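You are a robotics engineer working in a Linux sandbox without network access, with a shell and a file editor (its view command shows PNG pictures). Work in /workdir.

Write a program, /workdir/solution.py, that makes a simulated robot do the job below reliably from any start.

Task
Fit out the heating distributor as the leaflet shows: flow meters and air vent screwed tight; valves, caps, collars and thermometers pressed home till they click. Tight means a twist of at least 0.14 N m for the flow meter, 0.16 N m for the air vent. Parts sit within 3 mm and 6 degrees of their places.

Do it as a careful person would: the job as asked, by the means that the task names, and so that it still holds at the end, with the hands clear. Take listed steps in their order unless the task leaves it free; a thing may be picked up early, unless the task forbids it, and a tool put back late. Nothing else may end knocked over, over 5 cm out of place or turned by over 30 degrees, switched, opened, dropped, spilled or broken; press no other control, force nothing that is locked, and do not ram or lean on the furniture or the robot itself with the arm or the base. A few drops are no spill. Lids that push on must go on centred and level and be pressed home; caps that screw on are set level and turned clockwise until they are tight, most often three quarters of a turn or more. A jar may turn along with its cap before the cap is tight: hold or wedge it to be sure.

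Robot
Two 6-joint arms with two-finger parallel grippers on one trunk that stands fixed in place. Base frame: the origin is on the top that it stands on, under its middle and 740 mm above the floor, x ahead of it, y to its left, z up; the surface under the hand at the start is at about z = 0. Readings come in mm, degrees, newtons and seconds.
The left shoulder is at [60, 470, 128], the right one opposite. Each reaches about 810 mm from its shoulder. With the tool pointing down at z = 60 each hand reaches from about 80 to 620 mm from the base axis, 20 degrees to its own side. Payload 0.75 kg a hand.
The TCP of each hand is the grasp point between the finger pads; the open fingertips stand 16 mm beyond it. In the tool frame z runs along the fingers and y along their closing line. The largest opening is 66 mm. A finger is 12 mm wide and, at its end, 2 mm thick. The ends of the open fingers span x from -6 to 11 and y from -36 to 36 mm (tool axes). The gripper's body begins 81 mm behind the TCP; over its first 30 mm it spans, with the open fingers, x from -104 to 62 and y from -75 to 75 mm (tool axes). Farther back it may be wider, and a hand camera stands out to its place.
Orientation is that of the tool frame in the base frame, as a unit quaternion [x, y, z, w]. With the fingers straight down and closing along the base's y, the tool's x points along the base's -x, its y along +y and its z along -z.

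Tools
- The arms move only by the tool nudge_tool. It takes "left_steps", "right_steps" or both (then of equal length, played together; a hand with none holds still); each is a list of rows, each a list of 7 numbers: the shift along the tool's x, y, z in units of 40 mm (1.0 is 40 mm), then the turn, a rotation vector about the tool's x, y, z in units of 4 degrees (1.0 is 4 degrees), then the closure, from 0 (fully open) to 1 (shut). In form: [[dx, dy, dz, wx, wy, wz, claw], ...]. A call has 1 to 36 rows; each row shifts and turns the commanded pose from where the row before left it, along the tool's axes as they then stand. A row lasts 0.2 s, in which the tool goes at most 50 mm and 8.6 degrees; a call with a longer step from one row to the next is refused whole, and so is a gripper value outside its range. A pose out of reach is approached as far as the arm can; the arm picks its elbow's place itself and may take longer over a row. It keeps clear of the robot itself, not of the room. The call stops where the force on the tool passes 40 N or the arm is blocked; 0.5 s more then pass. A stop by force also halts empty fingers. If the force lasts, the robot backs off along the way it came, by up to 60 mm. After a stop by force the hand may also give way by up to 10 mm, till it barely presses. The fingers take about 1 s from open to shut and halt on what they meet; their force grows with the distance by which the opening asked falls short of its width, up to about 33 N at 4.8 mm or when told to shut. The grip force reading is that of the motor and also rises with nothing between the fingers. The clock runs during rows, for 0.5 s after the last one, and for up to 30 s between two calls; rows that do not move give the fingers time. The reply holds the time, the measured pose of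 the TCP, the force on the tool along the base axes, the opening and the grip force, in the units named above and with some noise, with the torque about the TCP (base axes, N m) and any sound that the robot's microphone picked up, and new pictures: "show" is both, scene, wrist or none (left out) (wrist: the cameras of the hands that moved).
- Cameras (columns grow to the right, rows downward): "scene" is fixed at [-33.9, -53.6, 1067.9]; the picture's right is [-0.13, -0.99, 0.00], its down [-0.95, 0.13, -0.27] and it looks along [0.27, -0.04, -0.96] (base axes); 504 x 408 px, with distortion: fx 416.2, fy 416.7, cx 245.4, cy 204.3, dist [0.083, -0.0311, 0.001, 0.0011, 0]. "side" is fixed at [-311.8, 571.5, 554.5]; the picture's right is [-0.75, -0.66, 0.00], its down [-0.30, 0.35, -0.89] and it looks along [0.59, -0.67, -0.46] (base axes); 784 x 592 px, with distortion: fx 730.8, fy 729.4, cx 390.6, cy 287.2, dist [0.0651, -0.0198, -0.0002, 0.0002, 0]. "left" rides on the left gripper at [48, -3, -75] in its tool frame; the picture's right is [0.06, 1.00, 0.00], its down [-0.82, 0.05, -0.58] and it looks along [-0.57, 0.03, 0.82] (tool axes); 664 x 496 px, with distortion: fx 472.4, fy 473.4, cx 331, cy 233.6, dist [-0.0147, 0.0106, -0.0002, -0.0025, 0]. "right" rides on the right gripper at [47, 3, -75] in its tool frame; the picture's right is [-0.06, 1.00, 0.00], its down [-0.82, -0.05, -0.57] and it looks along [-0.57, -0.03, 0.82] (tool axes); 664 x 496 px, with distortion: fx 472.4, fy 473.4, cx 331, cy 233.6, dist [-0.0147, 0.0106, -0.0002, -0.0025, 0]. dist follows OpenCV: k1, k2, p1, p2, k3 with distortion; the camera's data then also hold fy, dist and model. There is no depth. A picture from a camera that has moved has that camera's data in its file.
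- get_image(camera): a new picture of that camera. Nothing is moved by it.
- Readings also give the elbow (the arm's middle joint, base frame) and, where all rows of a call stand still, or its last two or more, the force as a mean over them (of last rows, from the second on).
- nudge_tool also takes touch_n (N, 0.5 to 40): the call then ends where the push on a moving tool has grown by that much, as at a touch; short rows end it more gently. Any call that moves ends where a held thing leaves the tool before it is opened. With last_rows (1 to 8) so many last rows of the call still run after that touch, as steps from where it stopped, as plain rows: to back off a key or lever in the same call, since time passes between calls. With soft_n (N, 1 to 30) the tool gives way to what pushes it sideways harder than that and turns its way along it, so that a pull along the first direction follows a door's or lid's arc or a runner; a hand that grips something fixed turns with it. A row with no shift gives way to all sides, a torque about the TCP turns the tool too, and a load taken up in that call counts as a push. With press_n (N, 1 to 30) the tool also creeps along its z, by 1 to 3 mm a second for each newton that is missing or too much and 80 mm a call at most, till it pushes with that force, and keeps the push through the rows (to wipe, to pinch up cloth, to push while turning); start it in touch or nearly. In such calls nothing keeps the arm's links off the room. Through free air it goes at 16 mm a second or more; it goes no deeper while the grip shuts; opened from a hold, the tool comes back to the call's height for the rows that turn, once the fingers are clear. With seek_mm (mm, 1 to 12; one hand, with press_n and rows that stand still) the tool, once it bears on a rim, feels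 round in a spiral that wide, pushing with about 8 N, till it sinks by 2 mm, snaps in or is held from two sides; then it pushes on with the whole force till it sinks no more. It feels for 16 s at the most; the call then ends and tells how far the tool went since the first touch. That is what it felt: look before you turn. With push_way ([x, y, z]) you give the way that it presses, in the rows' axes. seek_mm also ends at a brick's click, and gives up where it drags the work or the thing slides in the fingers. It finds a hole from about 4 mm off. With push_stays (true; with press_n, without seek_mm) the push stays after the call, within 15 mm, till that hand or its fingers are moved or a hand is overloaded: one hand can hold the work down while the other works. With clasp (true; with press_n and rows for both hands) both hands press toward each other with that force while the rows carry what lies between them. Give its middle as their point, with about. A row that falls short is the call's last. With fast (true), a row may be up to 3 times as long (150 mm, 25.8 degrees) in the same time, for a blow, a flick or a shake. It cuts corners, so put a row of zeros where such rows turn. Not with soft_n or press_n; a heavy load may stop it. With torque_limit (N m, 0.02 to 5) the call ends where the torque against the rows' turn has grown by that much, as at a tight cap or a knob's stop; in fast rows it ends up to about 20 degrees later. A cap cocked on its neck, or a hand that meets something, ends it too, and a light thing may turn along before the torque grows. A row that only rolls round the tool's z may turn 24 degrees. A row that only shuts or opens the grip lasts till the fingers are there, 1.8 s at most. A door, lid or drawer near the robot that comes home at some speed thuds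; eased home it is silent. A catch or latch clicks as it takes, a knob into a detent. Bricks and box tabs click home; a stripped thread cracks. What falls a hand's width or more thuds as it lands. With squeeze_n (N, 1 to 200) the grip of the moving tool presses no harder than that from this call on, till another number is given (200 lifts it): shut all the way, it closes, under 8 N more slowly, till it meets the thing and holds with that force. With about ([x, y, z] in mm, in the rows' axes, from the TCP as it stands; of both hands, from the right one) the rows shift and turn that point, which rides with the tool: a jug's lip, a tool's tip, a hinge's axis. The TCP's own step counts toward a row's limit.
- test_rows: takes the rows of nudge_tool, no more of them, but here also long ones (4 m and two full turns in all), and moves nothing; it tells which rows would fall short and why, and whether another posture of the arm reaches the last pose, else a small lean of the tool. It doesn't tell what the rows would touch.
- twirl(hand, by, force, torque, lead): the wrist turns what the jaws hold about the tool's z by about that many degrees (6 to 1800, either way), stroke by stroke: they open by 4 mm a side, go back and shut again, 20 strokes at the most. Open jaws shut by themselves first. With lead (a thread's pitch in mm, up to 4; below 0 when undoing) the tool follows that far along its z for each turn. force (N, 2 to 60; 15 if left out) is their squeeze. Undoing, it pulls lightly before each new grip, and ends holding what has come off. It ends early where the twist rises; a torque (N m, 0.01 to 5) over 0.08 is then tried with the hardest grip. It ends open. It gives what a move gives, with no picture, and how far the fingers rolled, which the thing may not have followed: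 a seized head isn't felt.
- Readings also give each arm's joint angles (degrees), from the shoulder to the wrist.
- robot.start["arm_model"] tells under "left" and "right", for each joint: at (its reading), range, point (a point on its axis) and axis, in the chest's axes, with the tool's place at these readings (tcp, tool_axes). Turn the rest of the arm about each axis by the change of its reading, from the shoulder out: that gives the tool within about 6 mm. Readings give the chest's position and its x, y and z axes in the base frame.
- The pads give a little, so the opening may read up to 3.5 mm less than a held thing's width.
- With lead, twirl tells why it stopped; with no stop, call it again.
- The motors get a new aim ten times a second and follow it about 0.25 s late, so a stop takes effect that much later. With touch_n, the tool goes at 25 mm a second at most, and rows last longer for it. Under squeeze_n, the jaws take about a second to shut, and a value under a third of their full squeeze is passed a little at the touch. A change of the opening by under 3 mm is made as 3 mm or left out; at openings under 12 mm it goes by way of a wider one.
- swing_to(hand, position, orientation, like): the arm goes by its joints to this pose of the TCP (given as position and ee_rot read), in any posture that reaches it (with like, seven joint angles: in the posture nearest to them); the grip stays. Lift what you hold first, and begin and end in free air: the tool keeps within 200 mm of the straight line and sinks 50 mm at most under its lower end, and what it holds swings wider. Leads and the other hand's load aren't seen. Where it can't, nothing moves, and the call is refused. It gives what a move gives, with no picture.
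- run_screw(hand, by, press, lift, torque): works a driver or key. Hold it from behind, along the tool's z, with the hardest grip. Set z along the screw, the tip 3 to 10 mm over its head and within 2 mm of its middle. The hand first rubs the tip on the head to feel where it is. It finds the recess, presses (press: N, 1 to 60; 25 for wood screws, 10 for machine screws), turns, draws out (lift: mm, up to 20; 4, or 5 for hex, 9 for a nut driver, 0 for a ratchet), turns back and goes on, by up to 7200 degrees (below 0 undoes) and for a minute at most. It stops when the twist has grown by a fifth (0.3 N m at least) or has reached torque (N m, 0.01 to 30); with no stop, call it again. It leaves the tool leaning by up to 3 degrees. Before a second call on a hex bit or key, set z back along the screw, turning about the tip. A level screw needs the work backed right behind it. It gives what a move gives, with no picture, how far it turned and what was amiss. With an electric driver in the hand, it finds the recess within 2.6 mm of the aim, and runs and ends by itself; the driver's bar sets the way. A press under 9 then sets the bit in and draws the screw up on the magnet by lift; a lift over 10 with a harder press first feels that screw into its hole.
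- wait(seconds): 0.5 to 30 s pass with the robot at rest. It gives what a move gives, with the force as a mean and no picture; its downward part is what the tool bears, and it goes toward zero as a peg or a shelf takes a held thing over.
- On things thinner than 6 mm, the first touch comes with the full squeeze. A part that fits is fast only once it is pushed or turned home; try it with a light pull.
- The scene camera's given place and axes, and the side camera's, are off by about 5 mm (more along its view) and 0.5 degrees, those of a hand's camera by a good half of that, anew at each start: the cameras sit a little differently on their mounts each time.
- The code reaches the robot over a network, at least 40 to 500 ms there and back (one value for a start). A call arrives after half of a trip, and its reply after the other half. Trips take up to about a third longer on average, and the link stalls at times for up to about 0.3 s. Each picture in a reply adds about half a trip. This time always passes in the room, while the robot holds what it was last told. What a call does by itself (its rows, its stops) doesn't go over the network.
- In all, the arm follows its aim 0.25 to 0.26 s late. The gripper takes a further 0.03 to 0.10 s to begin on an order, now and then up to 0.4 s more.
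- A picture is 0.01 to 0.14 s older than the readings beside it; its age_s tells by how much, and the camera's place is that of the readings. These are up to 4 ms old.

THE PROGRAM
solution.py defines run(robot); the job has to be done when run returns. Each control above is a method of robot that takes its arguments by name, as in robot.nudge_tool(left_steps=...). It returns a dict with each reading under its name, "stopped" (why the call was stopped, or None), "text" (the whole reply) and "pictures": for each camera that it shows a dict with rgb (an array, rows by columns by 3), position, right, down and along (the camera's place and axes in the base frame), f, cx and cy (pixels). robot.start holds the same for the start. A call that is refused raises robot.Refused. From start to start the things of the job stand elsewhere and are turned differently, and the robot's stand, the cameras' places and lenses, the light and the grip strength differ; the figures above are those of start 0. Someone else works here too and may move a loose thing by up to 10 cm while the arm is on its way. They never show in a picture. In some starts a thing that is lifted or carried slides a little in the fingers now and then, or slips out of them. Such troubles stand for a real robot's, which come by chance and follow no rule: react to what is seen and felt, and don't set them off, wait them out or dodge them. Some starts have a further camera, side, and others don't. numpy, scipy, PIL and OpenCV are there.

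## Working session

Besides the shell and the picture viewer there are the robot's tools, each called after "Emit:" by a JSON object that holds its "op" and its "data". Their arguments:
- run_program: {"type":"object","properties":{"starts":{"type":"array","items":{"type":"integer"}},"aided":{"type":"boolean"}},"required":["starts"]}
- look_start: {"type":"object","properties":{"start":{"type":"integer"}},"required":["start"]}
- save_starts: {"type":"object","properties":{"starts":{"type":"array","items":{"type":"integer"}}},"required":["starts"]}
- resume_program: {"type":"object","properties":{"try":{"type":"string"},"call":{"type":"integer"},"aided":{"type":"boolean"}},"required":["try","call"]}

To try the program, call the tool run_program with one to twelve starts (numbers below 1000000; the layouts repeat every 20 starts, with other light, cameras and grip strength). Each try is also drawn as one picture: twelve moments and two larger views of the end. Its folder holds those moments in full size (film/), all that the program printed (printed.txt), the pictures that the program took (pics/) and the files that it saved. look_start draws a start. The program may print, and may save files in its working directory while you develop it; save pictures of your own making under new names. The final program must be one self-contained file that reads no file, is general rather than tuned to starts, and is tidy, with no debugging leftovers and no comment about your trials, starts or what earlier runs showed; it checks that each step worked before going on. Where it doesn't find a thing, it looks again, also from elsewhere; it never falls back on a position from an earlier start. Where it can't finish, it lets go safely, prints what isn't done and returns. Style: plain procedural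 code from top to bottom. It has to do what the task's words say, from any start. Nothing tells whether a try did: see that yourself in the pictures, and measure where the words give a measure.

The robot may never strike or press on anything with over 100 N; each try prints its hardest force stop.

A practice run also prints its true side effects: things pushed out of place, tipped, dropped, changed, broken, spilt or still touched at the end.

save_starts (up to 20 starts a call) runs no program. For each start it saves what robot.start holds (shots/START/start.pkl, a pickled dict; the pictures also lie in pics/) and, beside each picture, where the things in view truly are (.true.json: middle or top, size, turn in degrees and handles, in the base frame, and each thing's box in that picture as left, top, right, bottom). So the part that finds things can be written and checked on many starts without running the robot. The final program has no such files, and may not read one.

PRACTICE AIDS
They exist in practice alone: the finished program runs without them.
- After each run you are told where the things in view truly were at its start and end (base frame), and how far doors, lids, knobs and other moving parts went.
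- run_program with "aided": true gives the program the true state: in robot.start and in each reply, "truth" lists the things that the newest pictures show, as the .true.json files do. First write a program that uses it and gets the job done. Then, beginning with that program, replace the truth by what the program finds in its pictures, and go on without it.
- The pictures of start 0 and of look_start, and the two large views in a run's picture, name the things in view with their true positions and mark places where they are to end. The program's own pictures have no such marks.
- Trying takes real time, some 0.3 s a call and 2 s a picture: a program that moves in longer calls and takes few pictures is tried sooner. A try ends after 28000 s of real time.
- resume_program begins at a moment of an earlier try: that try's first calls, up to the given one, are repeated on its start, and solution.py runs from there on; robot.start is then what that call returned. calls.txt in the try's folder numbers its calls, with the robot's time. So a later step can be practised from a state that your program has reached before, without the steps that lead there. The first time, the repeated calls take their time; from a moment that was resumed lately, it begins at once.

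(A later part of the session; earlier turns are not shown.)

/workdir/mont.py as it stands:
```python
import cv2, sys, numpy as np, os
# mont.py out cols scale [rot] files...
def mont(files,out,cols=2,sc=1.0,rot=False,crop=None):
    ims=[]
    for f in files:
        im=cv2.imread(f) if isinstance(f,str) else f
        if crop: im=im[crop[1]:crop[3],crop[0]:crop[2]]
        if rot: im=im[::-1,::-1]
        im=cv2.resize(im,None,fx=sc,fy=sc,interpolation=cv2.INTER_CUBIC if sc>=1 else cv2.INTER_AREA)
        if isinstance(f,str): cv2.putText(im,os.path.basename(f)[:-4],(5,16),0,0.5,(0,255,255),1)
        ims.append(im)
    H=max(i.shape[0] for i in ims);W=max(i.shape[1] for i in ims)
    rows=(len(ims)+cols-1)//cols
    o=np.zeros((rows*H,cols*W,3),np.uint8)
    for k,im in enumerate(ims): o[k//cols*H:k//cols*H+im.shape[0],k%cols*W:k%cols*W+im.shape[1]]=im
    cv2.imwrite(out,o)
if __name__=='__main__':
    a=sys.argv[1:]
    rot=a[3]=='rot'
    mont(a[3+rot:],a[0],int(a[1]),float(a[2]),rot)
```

View /workdir/v/a.png

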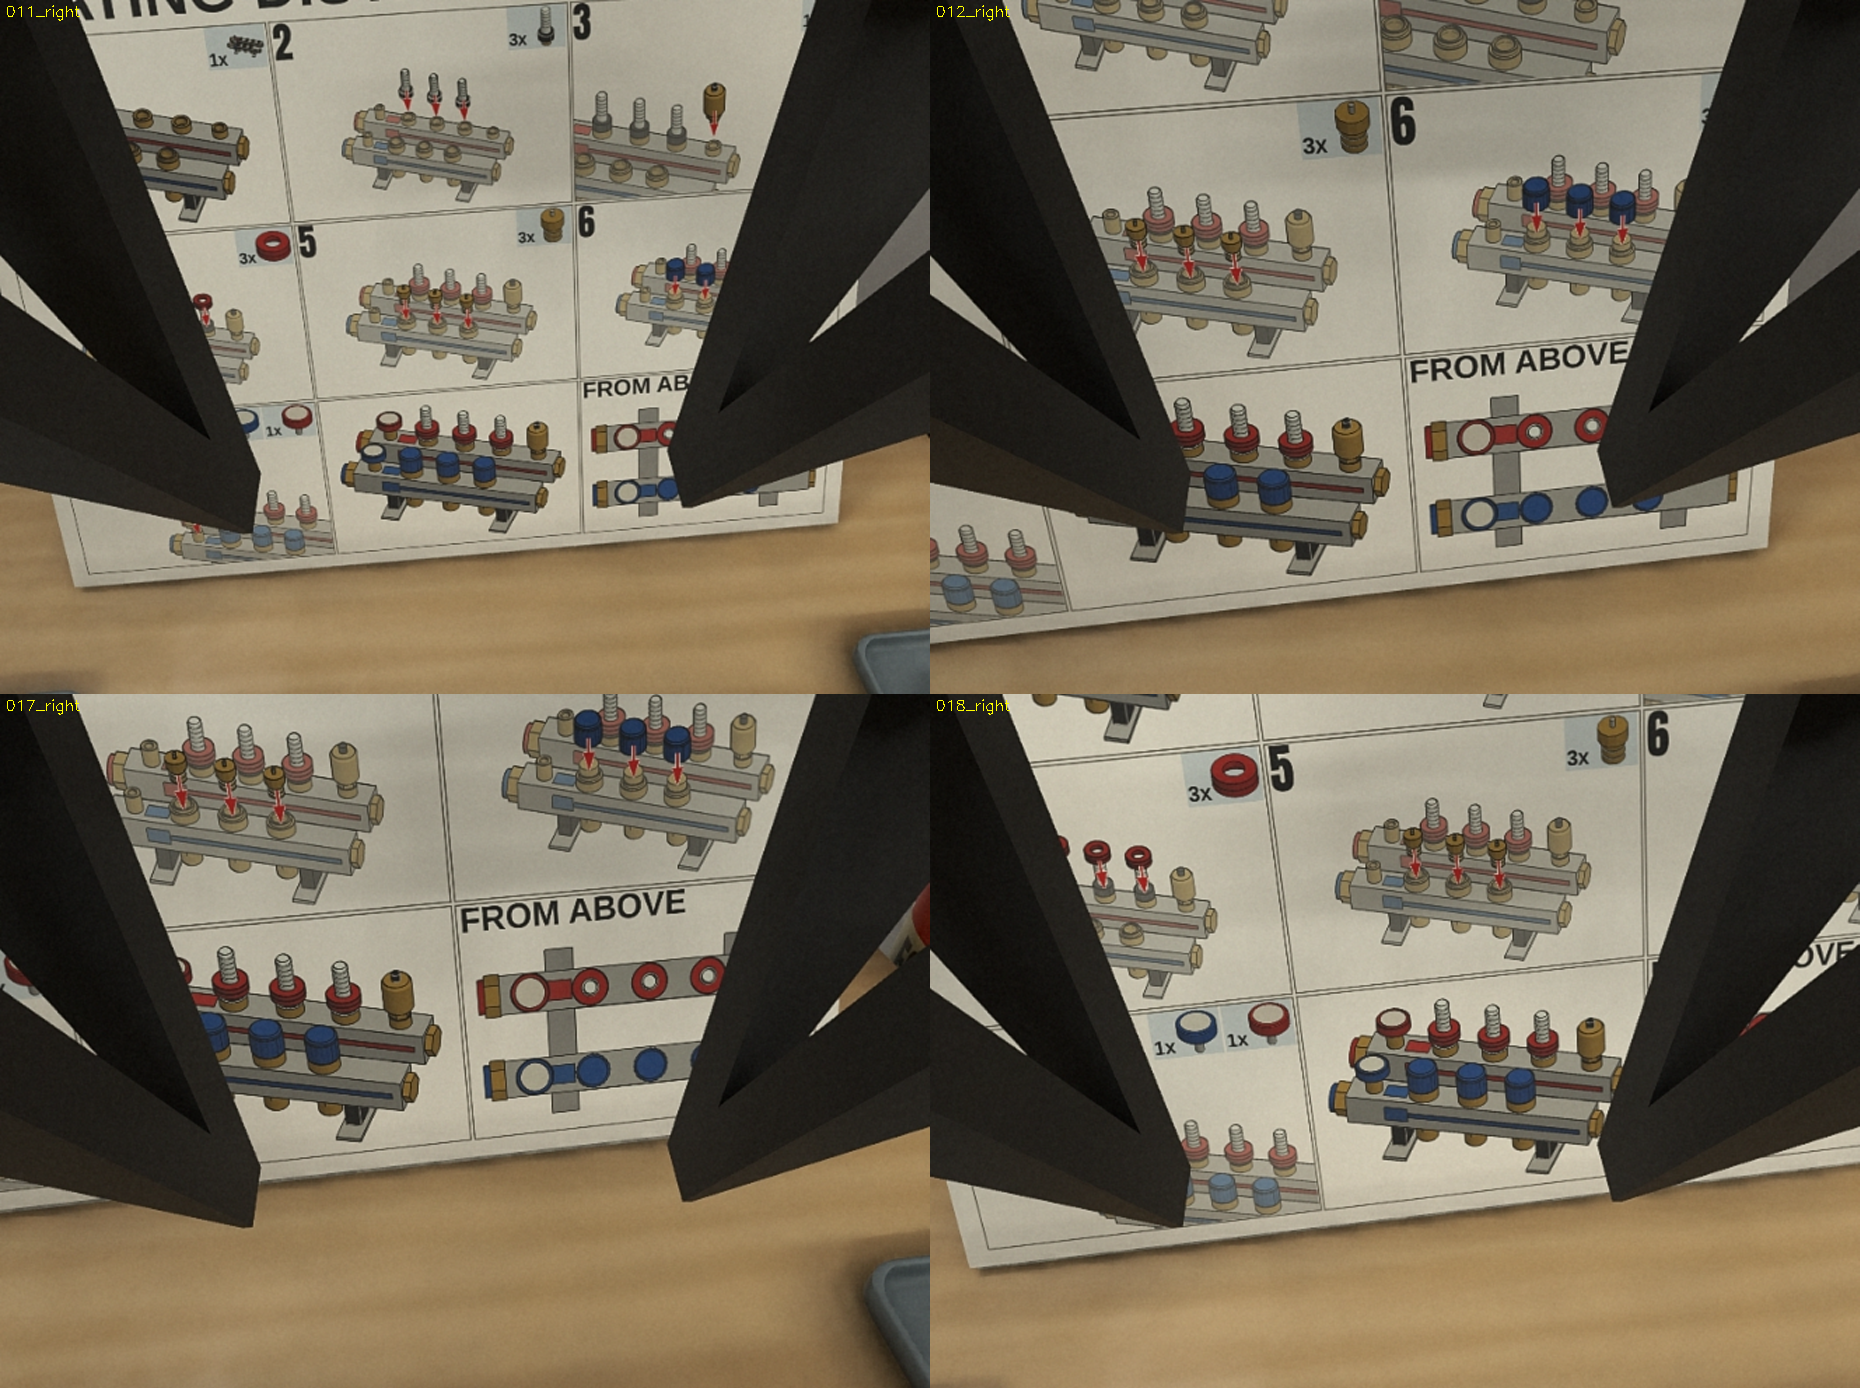

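View /workdir/v/b.png

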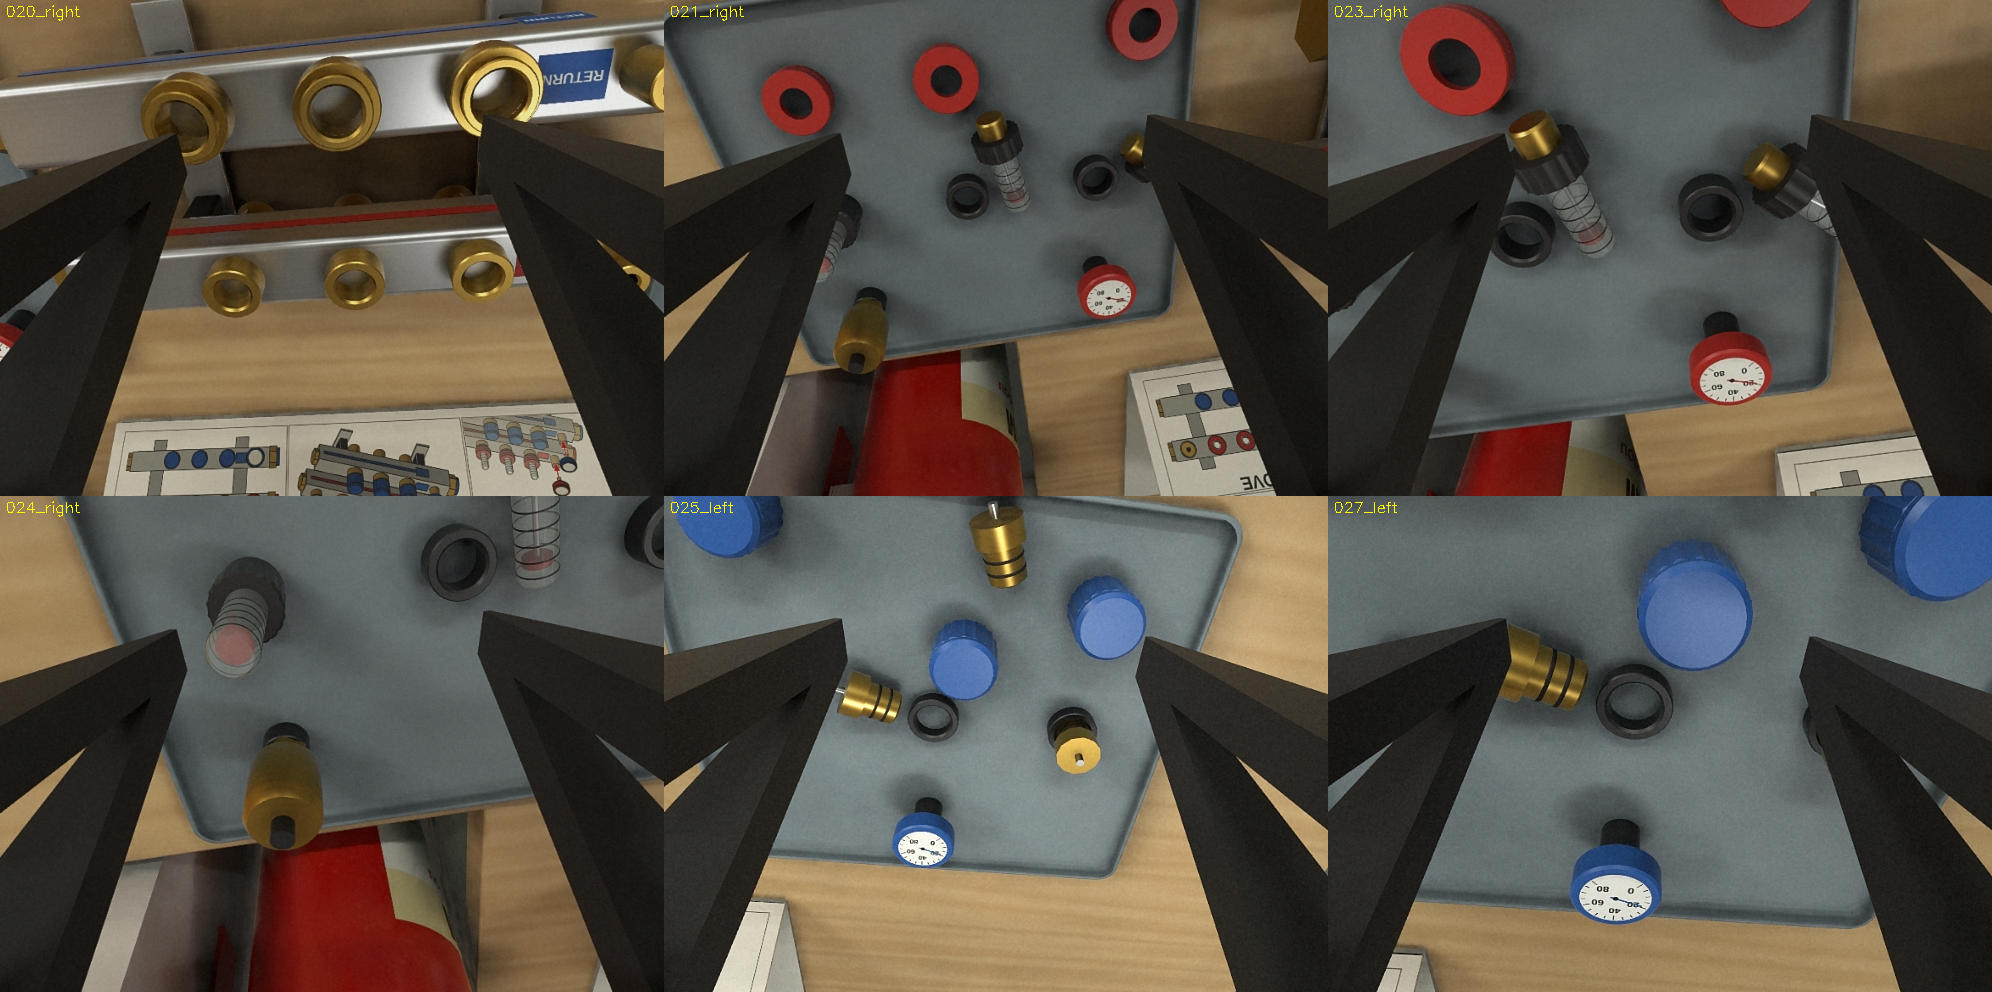

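```bash
cd /workdir
cat > solution.py <<'E'
import numpy as np, pickle
from scipy.spatial.transform import Rotation as Rot
DOWN=np.diag([-1.,1,-1])
def run(robot):
    st={'r':robot.start}; log=[]
    def pose(h):
        r=st['r']; return np.array(r[h+'_position']), Rot.from_quat(r[h+'_ee_rot']).as_matrix()
    def go(h,p,R,claw=0,show='none',**kw):
        p0,R0=pose(h); p=np.array(p,float)
        rv=Rot.from_matrix(R0.T@R).as_rotvec()
        n=int(max(1,np.ceil(np.linalg.norm(p-p0)/25),np.ceil(np.degrees(np.linalg.norm(rv))/7)))
        rows=[];Rk=R0
        for k in range(n):
            rows.append(list(Rk.T@(p-p0)/n/40)+list(np.degrees(rv)/n/4)+[claw]); Rk=Rk@Rot.from_rotvec(rv/n).as_matrix()
        rows+= [[0,0,0,0,0,0,claw]]*2
        st['r']=robot.nudge_tool(**{h+'_steps':rows},show=show,**kw)
        p1,R1=pose(h)
        print(len(log),h,'aim',p.round(),'err',(p1-p).round(1),np.degrees(Rot.from_matrix(R1@R.T).as_rotvec()).round(2),st['r'][h+'_contact_force'],st['r']['stopped'],st['r'][h+'_joint angles'])
        log.append((h,st['r']))
        return st['r']
    def ori(yaw,tilt): return Rot.from_euler('ZY',[yaw,-tilt],degrees=True).as_matrix()@DOWN
    def look(h,pt,d,yaw,tilt,claw=0):
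        R=ori(yaw,tilt); c=R@np.array([48,0,-75.]); a=R@np.array([-0.45,0,0.89])
        go(h,np.array(pt)-a*d-c,R,claw,'wrist')
    go('left',[250,330,200],DOWN)
    M=np.array([290,-45,80.])
    for dy,d,yaw,tilt in [(0,260,0,0),(-60,180,0,0),(30,180,0,0),(0,260,30,0),(0,250,60,0),(0,250,90,0),(0,230,90,20),(0,240,45,25),(0,220,0,30),(-60,200,0,35),(50,200,10,35),(0,250,0,-20),(-50,250,-40,0),(0,250,45,-15)]:
        look('right',M+[0,dy,0],d,yaw,tilt)
    go('right',[280,-300,200],DOWN)
    for dy,d,yaw,tilt in [(50,260,0,0),(90,180,0,0),(20,180,0,0),(0,260,-30,0),(0,250,-60,0),(0,250,-90,0),(0,230,-90,20),(0,240,-45,25),(30,220,0,30),(90,200,0,35),(80,250,0,-20),(80,250,40,0)]:
        look('left',M+[0,dy,0],d,yaw,tilt)
    go('left',[250,330,200],DOWN)
    pickle.dump((robot.start,log),open('log.pkl','wb'))
E
```

```text
(no output)
```

Emit:
{"op": "run_program", "data": {"starts": [0], "aided": true}}

```text
start 0: the program ran to its end; ended at 80 s after 29 calls; force stops 0; side effects: none; picture: runs/003_start0/film.png
truly, at the start (base frame, mm): heating distributor middle [290.0, -45.0, 47.0], turned -90.0 degrees; valve insert middle [338.0, 341.0, 21.0], turned -90.0 degrees; valve cap middle [268.0, 341.0, 18.0], turned -90.0 degrees; flow meter middle [329.0, -246.0, 19.0], turned -121.0 degrees; locking collar middle [247.0, -262.0, 10.0], turned 167.0 degrees; valve insert middle [324.0, 228.0, 16.0], turned 68.0 degrees; valve cap middle [296.0, 277.0, 18.0], turned 148.0 degrees; flow meter middle [311.0, -340.0, 16.0], turned -42.0 degrees; locking collar middle [260.0, -365.0, 10.0], turned -90.0 degrees; valve insert middle [240.0, 289.0, 16.0], turned 19.0 degrees; valve cap middle [240.0, 176.0, 18.0], turned 161.0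 degrees; flow meter middle [330.0, -443.0, 37.0], turned -90.0 degrees; locking collar middle [260.0, -443.0, 10.0], turned -90.0 degrees; air vent middle [400.0, -443.0, 37.0], turned -90.0 degrees; red thermometer middle [400.0, -287.0, 23.0], turned -90.0 degrees; blue thermometer middle [407.0, 263.0, 23.0], turned -90.0 degrees
truly, at the end (base frame, mm): heating distributor middle [290.0, -45.0, 47.0], turned -90.0 degrees; valve insert middle [338.0, 341.0, 21.0], turned -90.0 degrees; valve cap middle [268.0, 341.0, 18.0], turned -90.0 degrees; flow meter middle [329.0, -246.0, 19.0], turned -121.0 degrees; locking collar middle [247.0, -262.0, 10.0], turned 167.0 degrees; valve insert middle [324.0, 228.0, 16.0], turned 68.0 degrees; valve cap middle [296.0, 277.0, 18.0], turned 148.0 degrees; flow meter middle [311.0, -340.0, 16.0], turned -42.0 degrees; locking collar middle [260.0, -365.0, 10.0], turned -90.0 degrees; valve insert middle [240.0, 289.0, 16.0], turned 19.0 degrees; valve cap middle [240.0, 176.0, 18.0], turned 161.0 degrees; flow meter middle [330.0, -443.0, 37.0], turned -90.0 degrees; locking collar middle [260.0, -443.0, 10.0], turned -90.0 degrees; air vent middle [400.0, -443.0, 37.0], turned -90.0 degrees; red thermometer middle [400.0, -287.0, 23.0], turned -90.0 degrees; blue thermometer middle [407.0, 263.0, 23.0], turned -90.0 degrees
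.8, 7.7, 0.0, 106.0, -37.3, 70.2, 100.6]
11 right aim [198. -11. 140.] err [ 1.2 -6.1  9.6] [ 1.35 -0.3  -0.44] [-1.8, -15.5, -2.3] None [86.6, 16.6, 0.0, 90.0, -37.2, 67.9, 90.1]
12 right aim [280. -45. 241.] err [-0.7  4.9  0.6] [0.12 0.15 0.68] [-16.1, -23.2, -12.4] None [56.2, 40.1, 0.0, 28.5, 19.5, 121.6, 64.3]
13 right aim [241. -54. 228.] err [  3.7   2.3 -12.9] [-1.28  0.83  0.01] [10.4, 21.6, 7.1] None [66.2, 21.2, 0.0, 63.4, 0.3, 96.9, 106.1]
14 right aim [273. -62. 239.] err [-3.6 -4.2 13.1] [ 1.52 -0.85 -0.56] [-13.8, -23.0, -13.9] None [60.8, 33.7, 0.0, 36.4, 5.0, 122.5, 18.5]
15 right aim [ 280. -300.  200.] err [ 3.2  1.7 -4.5] [-0.23  0.8   0.46] [7.6, 6.5, 1.4] None [37.3, -13.6, 0.0, 111.0, 0.4, 83.4, 36.7]
16 left aim [221.   5. 236.] err [1.3 1.8 1.2] [ 0.11 -0.34  0.11] [-6.7, 21.5, -10.8] None [70.8, 30.1, 0.0, 44.6, -0.3, 105.4, 70.8]
17 left aim [257.  45. 165.] err [ -0.5  -2.8 -12.8] [1.72 0.34 0.11] [7.9, -18.5, 3.2] None [65.4, 24.3, 0.0, 70.5, -0.3, 86.9, 65.5]
18 left aim [257. -25. 165.] err [ 1.   1.6 15. ] [-1.6  -0.34 -0.34] [-8.1, 22.9, -8.4] None [68.0, 37.7, 0.0, 42.6, 0.4, 98.2, 67.7]
19 left aim [230. -11. 236.] err [-0.5 -0.6 -0.4] [0.14 0.08 0.34] [-8.0, 22.9, -10.5] None [70.6, 37.5, 0.0, 31.8, 0.0, 110.9, 40.9]
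20 left aim [258.  11. 228.] err [ -0.8  -3.5 -15.4] [ 1.64  0.77 -0.16] [10.7, -26.0, 9.6] None [66.9, 34.1, 0.0, 42.7, 0.1, 105.1, 6.6]
21 left aim [290.  20. 228.] err [0.5 1.8 3.2] [-0.41 -0.08 -0.  ] [-4.7, 7.5, -8.6] None [62.8, 33.6, 0.0, 39.9, 0.0, 106.2, -27.2]
22 left aim [290.  52. 183.] err [ 0.9 -0.8 -0.2] [-0.03  0.12 -0.27] [8.1, -14.7, 3.6] None [56.6, 12.5, 0.0, 84.7, 12.0, 66.5, -37.0]
23 left aim [210.  35. 180.] err [-0.5 -0.2  2.4] [-0.6  -0.63  0.25] [4.2, -12.5, 0.7] None [76.8, 5.9, 0.0, 95.3, -16.0, 57.6, 38.1]
24 left aim [185. -15. 159.] err [-0.2  3.3  8.2] [-0.38 -0.13 -0.34] [0.2, 17.8, -4.7] None [87.0, 25.3, 0.0, 71.1, -30.2, 82.4, 90.5]
25 left aim [197.  45. 140.] err [ -1.4  -2.6 -10.6] [1.17 0.2  0.49] [-0.3, -15.5, -0.8] None [87.2, 18.1, 0.0, 91.6, -36.5, 73.5, 98.9]
26 left aim [280.  35. 241.] err [ 0.3  3.3 12.4] [-1.55 -0.42 -0.19] [-11.8, 16.8, -10.0] None [56.1, 41.4, 0.0, 23.5, 20.5, 123.5, 65.7]
27 left aim [241.  -6. 228.] err [ 0.7 -0.1 -6.7] [ 0.64  0.6  -0.12] [-0.5, 1.6, -1.0] None [69.0, 36.3, 0.0, 37.1, 0.3, 107.5, 109.0]
28 left aim [250. 330. 200.] err [ 0.1 -2.  -0.1] [-0.57  0.11  0.  ] [7.7, -6.9, 3.3] None [36.3, -23.0, 0.0, 118.3, 0.6, 84.4, 36.1]
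```

```bash
cd /workdir; ls runs/003_start0; P=runs/003_start0/pics; python3 mont.py v/a.png 4 0.75 $(ls $P/*right.png | tail -n +2);  python3 mont.py v/b.png 4 0.75 $(ls $P/*left.png | tail -n +2)
```

```text
calls.txt
film
film.png
log.pkl
pics
printed.txt
solution.py
```

View /workdir/v/a.png

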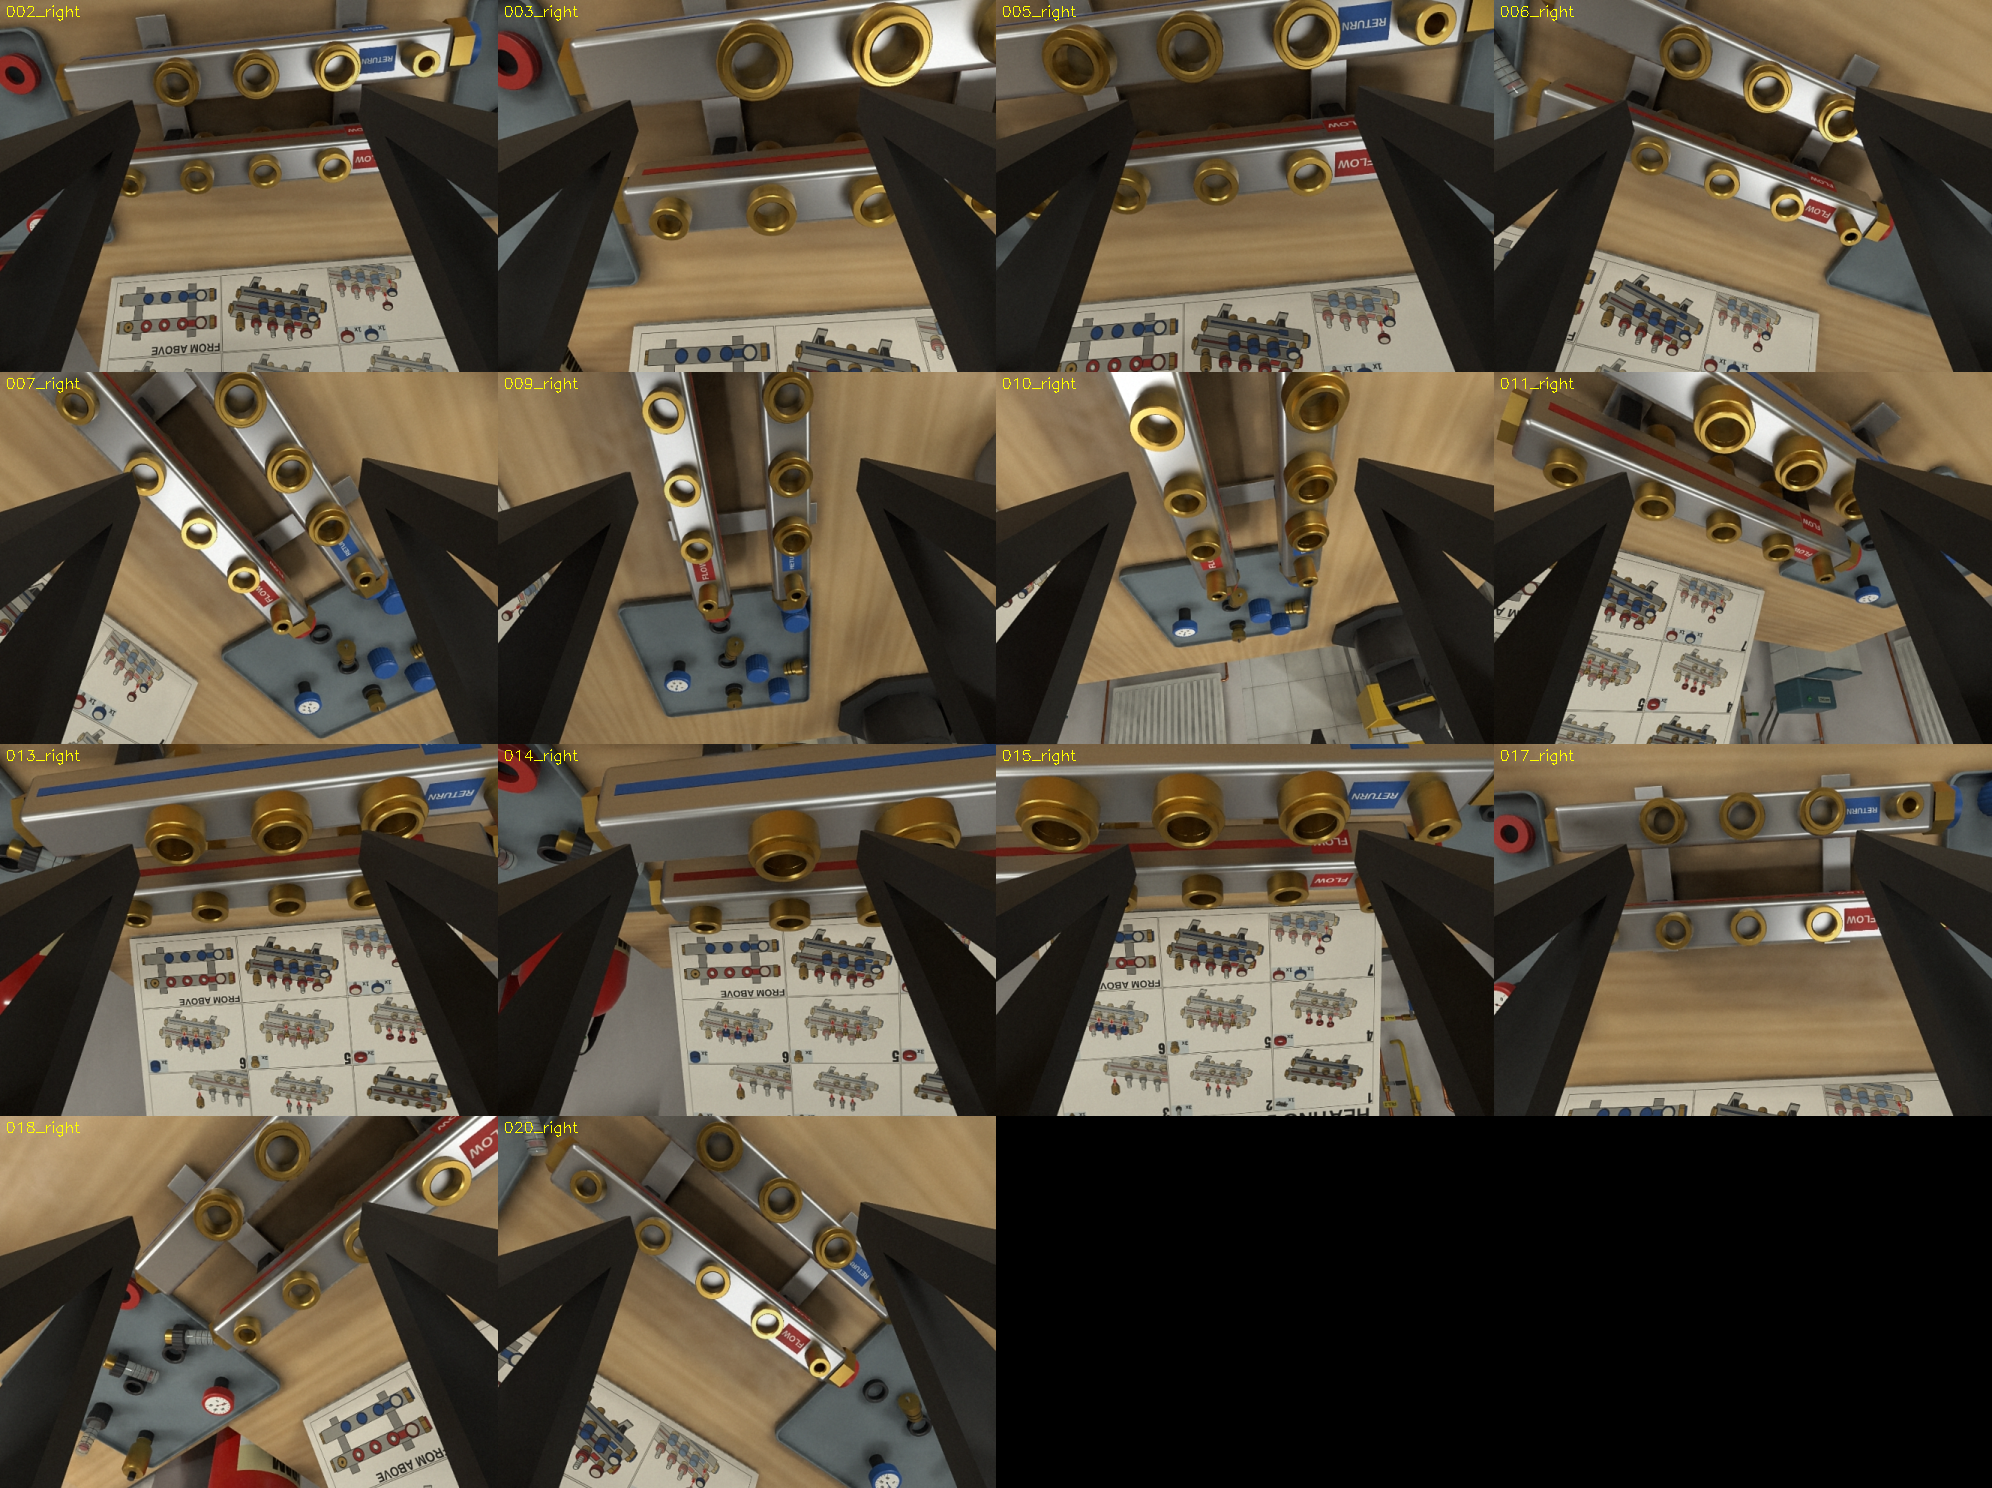

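```bash
cd /workdir; cat > dev.py <<'E'
import numpy as np, cv2, pickle, json
from scipy.spatial.transform import Rotation as Rot
def camT(p):
    T=np.eye(4); R=np.array([p['right'],p['down'],p['along']],float).T
    u,s,v=np.linalg.svd(R); T[:3,:3]=u@v; T[:3,3]=p['position']; return T
def toolT(r,h):
    T=np.eye(4); T[:3,:3]=Rot.from_quat(r[h+'_ee_rot']).as_matrix(); T[:3,3]=r[h+'_position']; return T
def Kof(p): return np.array([[p['f'],0,p['cx']],[0,p.get('fy',p['f']),p['cy']],[0,0,1.]])
def undist(p): return cv2.undistort(np.ascontiguousarray(p['rgb']),Kof(p),np.array(p.get('dist',[0,0,0,0,0]),float))
def proj(K,T,X):
    c=(X-T[:3,3])@T[:3,:3]; return c[...,:2]/c[...,2:]*[K[0,0],K[1,1]]+K[:2,2]
def twist(v):
    T=np.eye(4); T[:3,:3]=Rot.from_rotvec(v[3:]).as_matrix(); T[:3,3]=v[:3]; return T
E
python3 - <<'E'
from dev import *
s,log=pickle.load(open('runs/003_start0/log.pkl','rb'))
for h in ['left','right']:
    X=np.linalg.inv(toolT(s,h))@camT(s['pictures'][h]); print(X.round(4))
print(log[1][1].keys()); print(log[1][1]['truth'][:2])
for k in [1,12]:
    im=log[k][1]['pictures']['right']['rgb'][:,:,::-1]
    cv2.imwrite(f'v/t{k}.png',im)
from mont import mont
mont([np.ascontiguousarray(undist(log[k][1]['pictures']['right'])[:300,:,::-1]) for k in [3,11]],'v/a.png',1,2.5)
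E
```

```text
[[ 5.92000e-02 -8.16300e-01 -5.74600e-01  4.77999e+01]
 [ 9.98200e-01  4.85000e-02  3.40000e-02 -3.03670e+00]
 [ 2.00000e-04 -5.75600e-01  8.17700e-01 -7.56537e+01]
 [ 0.00000e+00  0.00000e+00  0.00000e+00  1.00000e+00]]
[[-6.16000e-02 -8.16700e-01 -5.73800e-01  4.74465e+01]
 [ 9.98100e-01 -5.07000e-02 -3.50000e-02  3.08750e+00]
 [-5.00000e-04 -5.74900e-01  8.18200e-01 -7.54586e+01]
 [ 0.00000e+00  0.00000e+00  0.00000e+00  1.00000e+00]]
dict_keys(['stopped', 'text', 'time_s', 'left_position', 'left_ee_rot', 'left_contact_force', 'left_mean force', 'left_moment', 'left_finger_gap', 'left_grasp_force', 'left_joint angles', 'left_elbow', 'right_position', 'right_ee_rot', 'right_contact_force', 'right_mean force', 'right_moment', 'right_finger_gap', 'right_grasp_force', 'right_joint angles', 'right_elbow', "right joints allow a turn about the tool's z of", 'chest position', 'chest axes', 'truth', 'pictures'])
[{'name': 'heating distributor', 'centre': [290.0, -45.0, 47.0], 'size': [308.0, 155.0, 94.0], 'yaw': -90.0, 'tilt': 0, 'foot_top_z': [0.0, 94.0]}, {'name': 'valve insert', 'centre': [338.0, 341.0, 21.0], 'size': [24.0, 24.0, 34.0], 'yaw': -90.0, 'tilt': 0, 'foot_top_z': [4.0, 38.0]}]
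```

View /workdir/v/a.png

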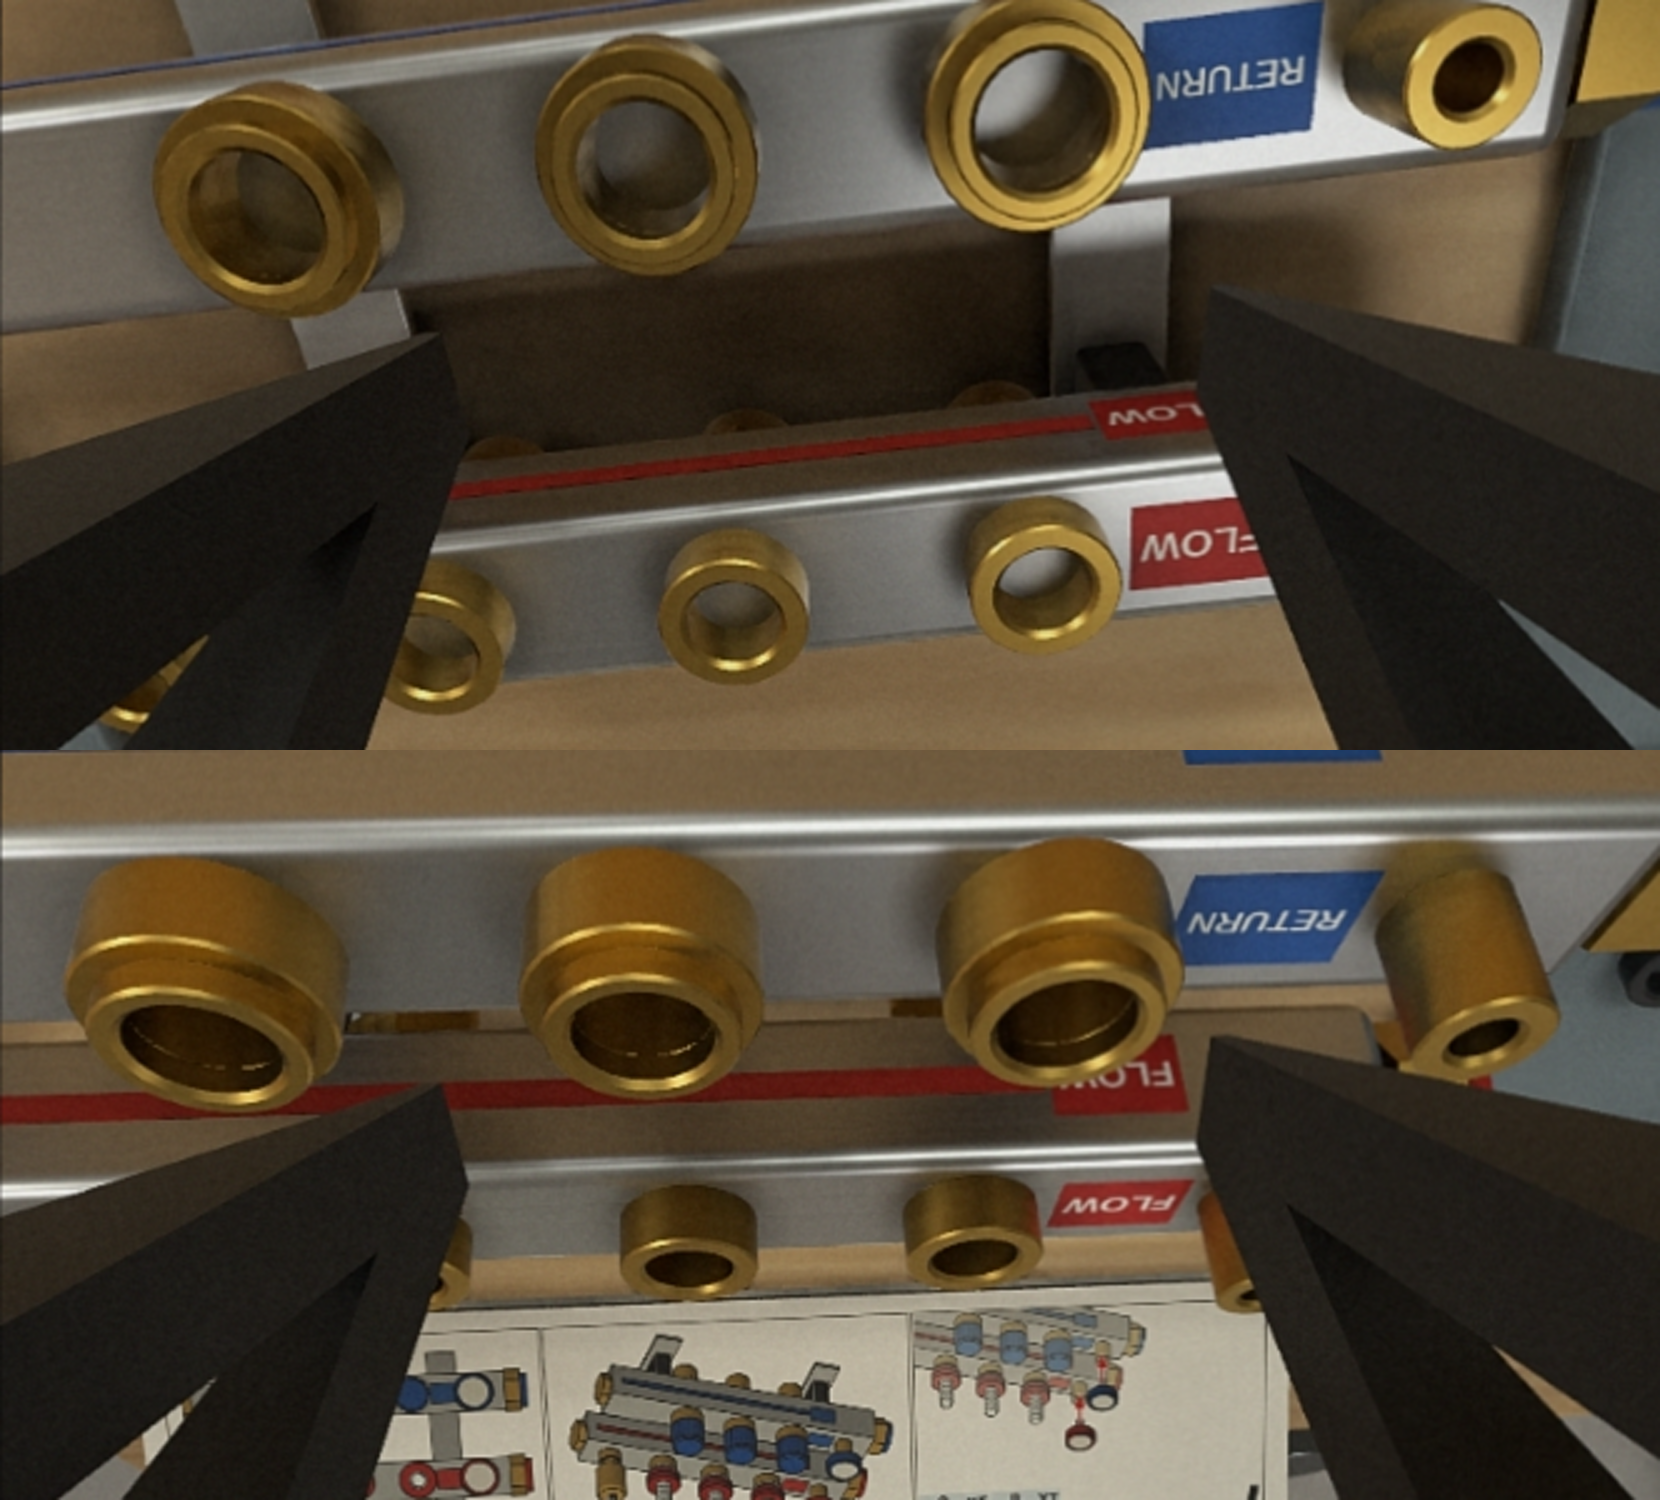

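```bash
cd /workdir; cat > ba0.py <<'E'
from dev import *
from scipy.optimize import least_squares
s,log=pickle.load(open('runs/003_start0/log.pkl','rb'))
obs={1:dict(R3=(175,84),R2=(255,75),R1=(337,67),RT=(427,63),FV=(131,183),F3=(196,179),F2=(264,172),F1=(335,166)),
2:dict(R3=(754,65),R2=(893,46),FV=(670,221),F3=(772,214),F2=(876,206)),
3:dict(R3=(1073,64),R2=(1189,50),R1=(1310,36),RT=(1437,23),F3=(1127,194),F2=(1216,185),F1=(1310,176)),
4:dict(R3=(1686,53),R2=(1768,88),R1=(1842,121),F3=(1649,159),F2=(1722,183),F1=(1788,206),FT=(1850,235)),
5:dict(FV=(76,405),F3=(144,477),F2=(199,534),F1=(243,581),FT=(282,626),R3=(240,400),R2=(288,472),R1=(328,529),RT=(365,579)),
6:dict(F3=(662,412),F2=(682,490),F1=(696,551),FT=(709,606),R3=(788,398),R2=(791,478),R1=(793,539),RT=(794,595)),
7:dict(F3=(1156,428),F2=(1185,503),F1=(1203,553),FT=(1218,595),R3=(1318,408),R2=(1312,487),R1=(1308,537),RT=(1307,580)),
8:dict(R3=(1724,429),R2=(1800,476),FV=(1562,476),F3=(1656,508),F2=(1724,533),F1=(1778,551),FT=(1825,577)),
9:dict(R3=(174,846),R2=(281,835),R1=(394,821),F3=(209,913),F2=(286,907),FV=(137,919)),
11:dict(R3=(1056,828),R2=(1189,826),R1=(1316,823),RT=(1441,830),F2=(1203,898),F1=(1288,895)),
12:dict(R3=(1662,819),R2=(1742,815),R1=(1823,811),RT=(1909,806),F3=(1673,931),F2=(1748,927),F1=(1825,923))}
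ks=list(obs)
def pts(g):
    xr,xf,y2,pit,yt,yv,zr,zf,zv=g
    return dict(R1=(xr,y2+pit,zr),R2=(xr,y2,zr),R3=(xr,y2-pit,zr),RT=(xr,yt,94),F1=(xf,y2+pit,zf),F2=(xf,y2,zf),F3=(xf,y2-pit,zf),FT=(xf,yt,94),FV=(xf,yv,zv))
def res(x):
    P=pts(x[:9]); r=[]
    for i,k in enumerate(ks):
        p=log[k][1]['pictures']['right']; d=x[9+6*i:15+6*i]; T=camT(p)@twist(d)
        for n,uv in obs[k].items():
            uv=np.array([uv[0]%498,uv[1]%372])/.75
            uv=cv2.undistortPoints(uv.reshape(1,1,2),Kof(p),p['dist'],P=Kof(p)).ravel()
            r+=list(proj(Kof(p),T,np.array(P[n],float))-uv)
        r+=list(d[:3]/8)+list(d[3:]/0.05)
    r.append((x[0]+x[1]-580)*3)
    return r
o=least_squares(res,np.r_[255,325,-45,50,60,-145,88,82,82,np.zeros(6*len(ks))])
print(o.x[:9].round(1),np.sqrt(np.mean(o.fun**2)))
out={}
for i,k in enumerate(ks):
    p=log[k][1]['pictures']['right']; T=camT(p)@twist(o.x[9+6*i:15+6*i]); out[k]=T
    D=T@np.linalg.inv(camT(p))
    print(k,(T[:3,3]-camT(p)[:3,3]).round(1),np.degrees(Rot.from_matrix(D[:3,:3]).as_rotvec()).round(1),log[k][1]['right_joint angles'])
pickle.dump(out,open('ba0.pkl','wb'))
E
python3 ba0.py
```

```text
[ 251.   329.   -46.6   54.4   62.3 -155.5   88.4   86.1   85.6] 0.9213908396708634
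1 [2.1 3.5 1.1] [-1.2  1.9 -2.6] [69.1, 19.5, 0.0, 60.4, 0.0, 99.5, 69.1]
2 [4.2 3.  6. ] [-0.   2.4 -3.8] [61.9, 13.4, 0.0, 87.4, 0.0, 80.9, 61.9]
3 [ 1.7 -1.8  2.6] [-0.2  1.4 -3. ] [66.5, 26.5, 0.0, 62.2, -0.1, 90.0, 66.5]
4 [ 6.  -1.2  3. ] [ 0.4  3.4 -2.5] [66.6, 15.4, 0.0, 70.0, 0.0, 95.6, 36.9]
5 [5.7 4.3 6.4] [-0.3  4.4 -2.8] [61.7, 11.7, 0.0, 74.9, 0.3, 93.7, 1.4]
6 [3.2 2.4 3.4] [ 0.4  4.5 -2.6] [57.5, 11.6, 0.0, 73.0, 0.0, 94.0, -32.5]
7 [-0.8  1.6  3.8] [ 1.8  4.  -3.2] [48.4, 0.6, 0.0, 101.8, 14.5, 64.5, -46.4]
8 [-0.1  1.1 -2.8] [ 0.5  2.5 -4.3] [72.6, -10.0, 0.0, 113.8, -14.5, 53.8, 33.8]
9 [ 7.7 -1.3 -1. ] [-0.4  2.3 -4.8] [86.7, 13.6, 0.0, 89.5, -30.9, 76.6, 93.9]
11 [ 8.2 -4.2 -3.6] [-0.3  1.6 -4.7] [86.6, 16.6, 0.0, 90.0, -37.2, 67.9, 90.1]
12 [ 7.4 -7.3  6.9] [ 0.5  2.4 -0.4] [56.2, 40.1, 0.0, 28.5, 19.5, 121.6, 64.3]
```

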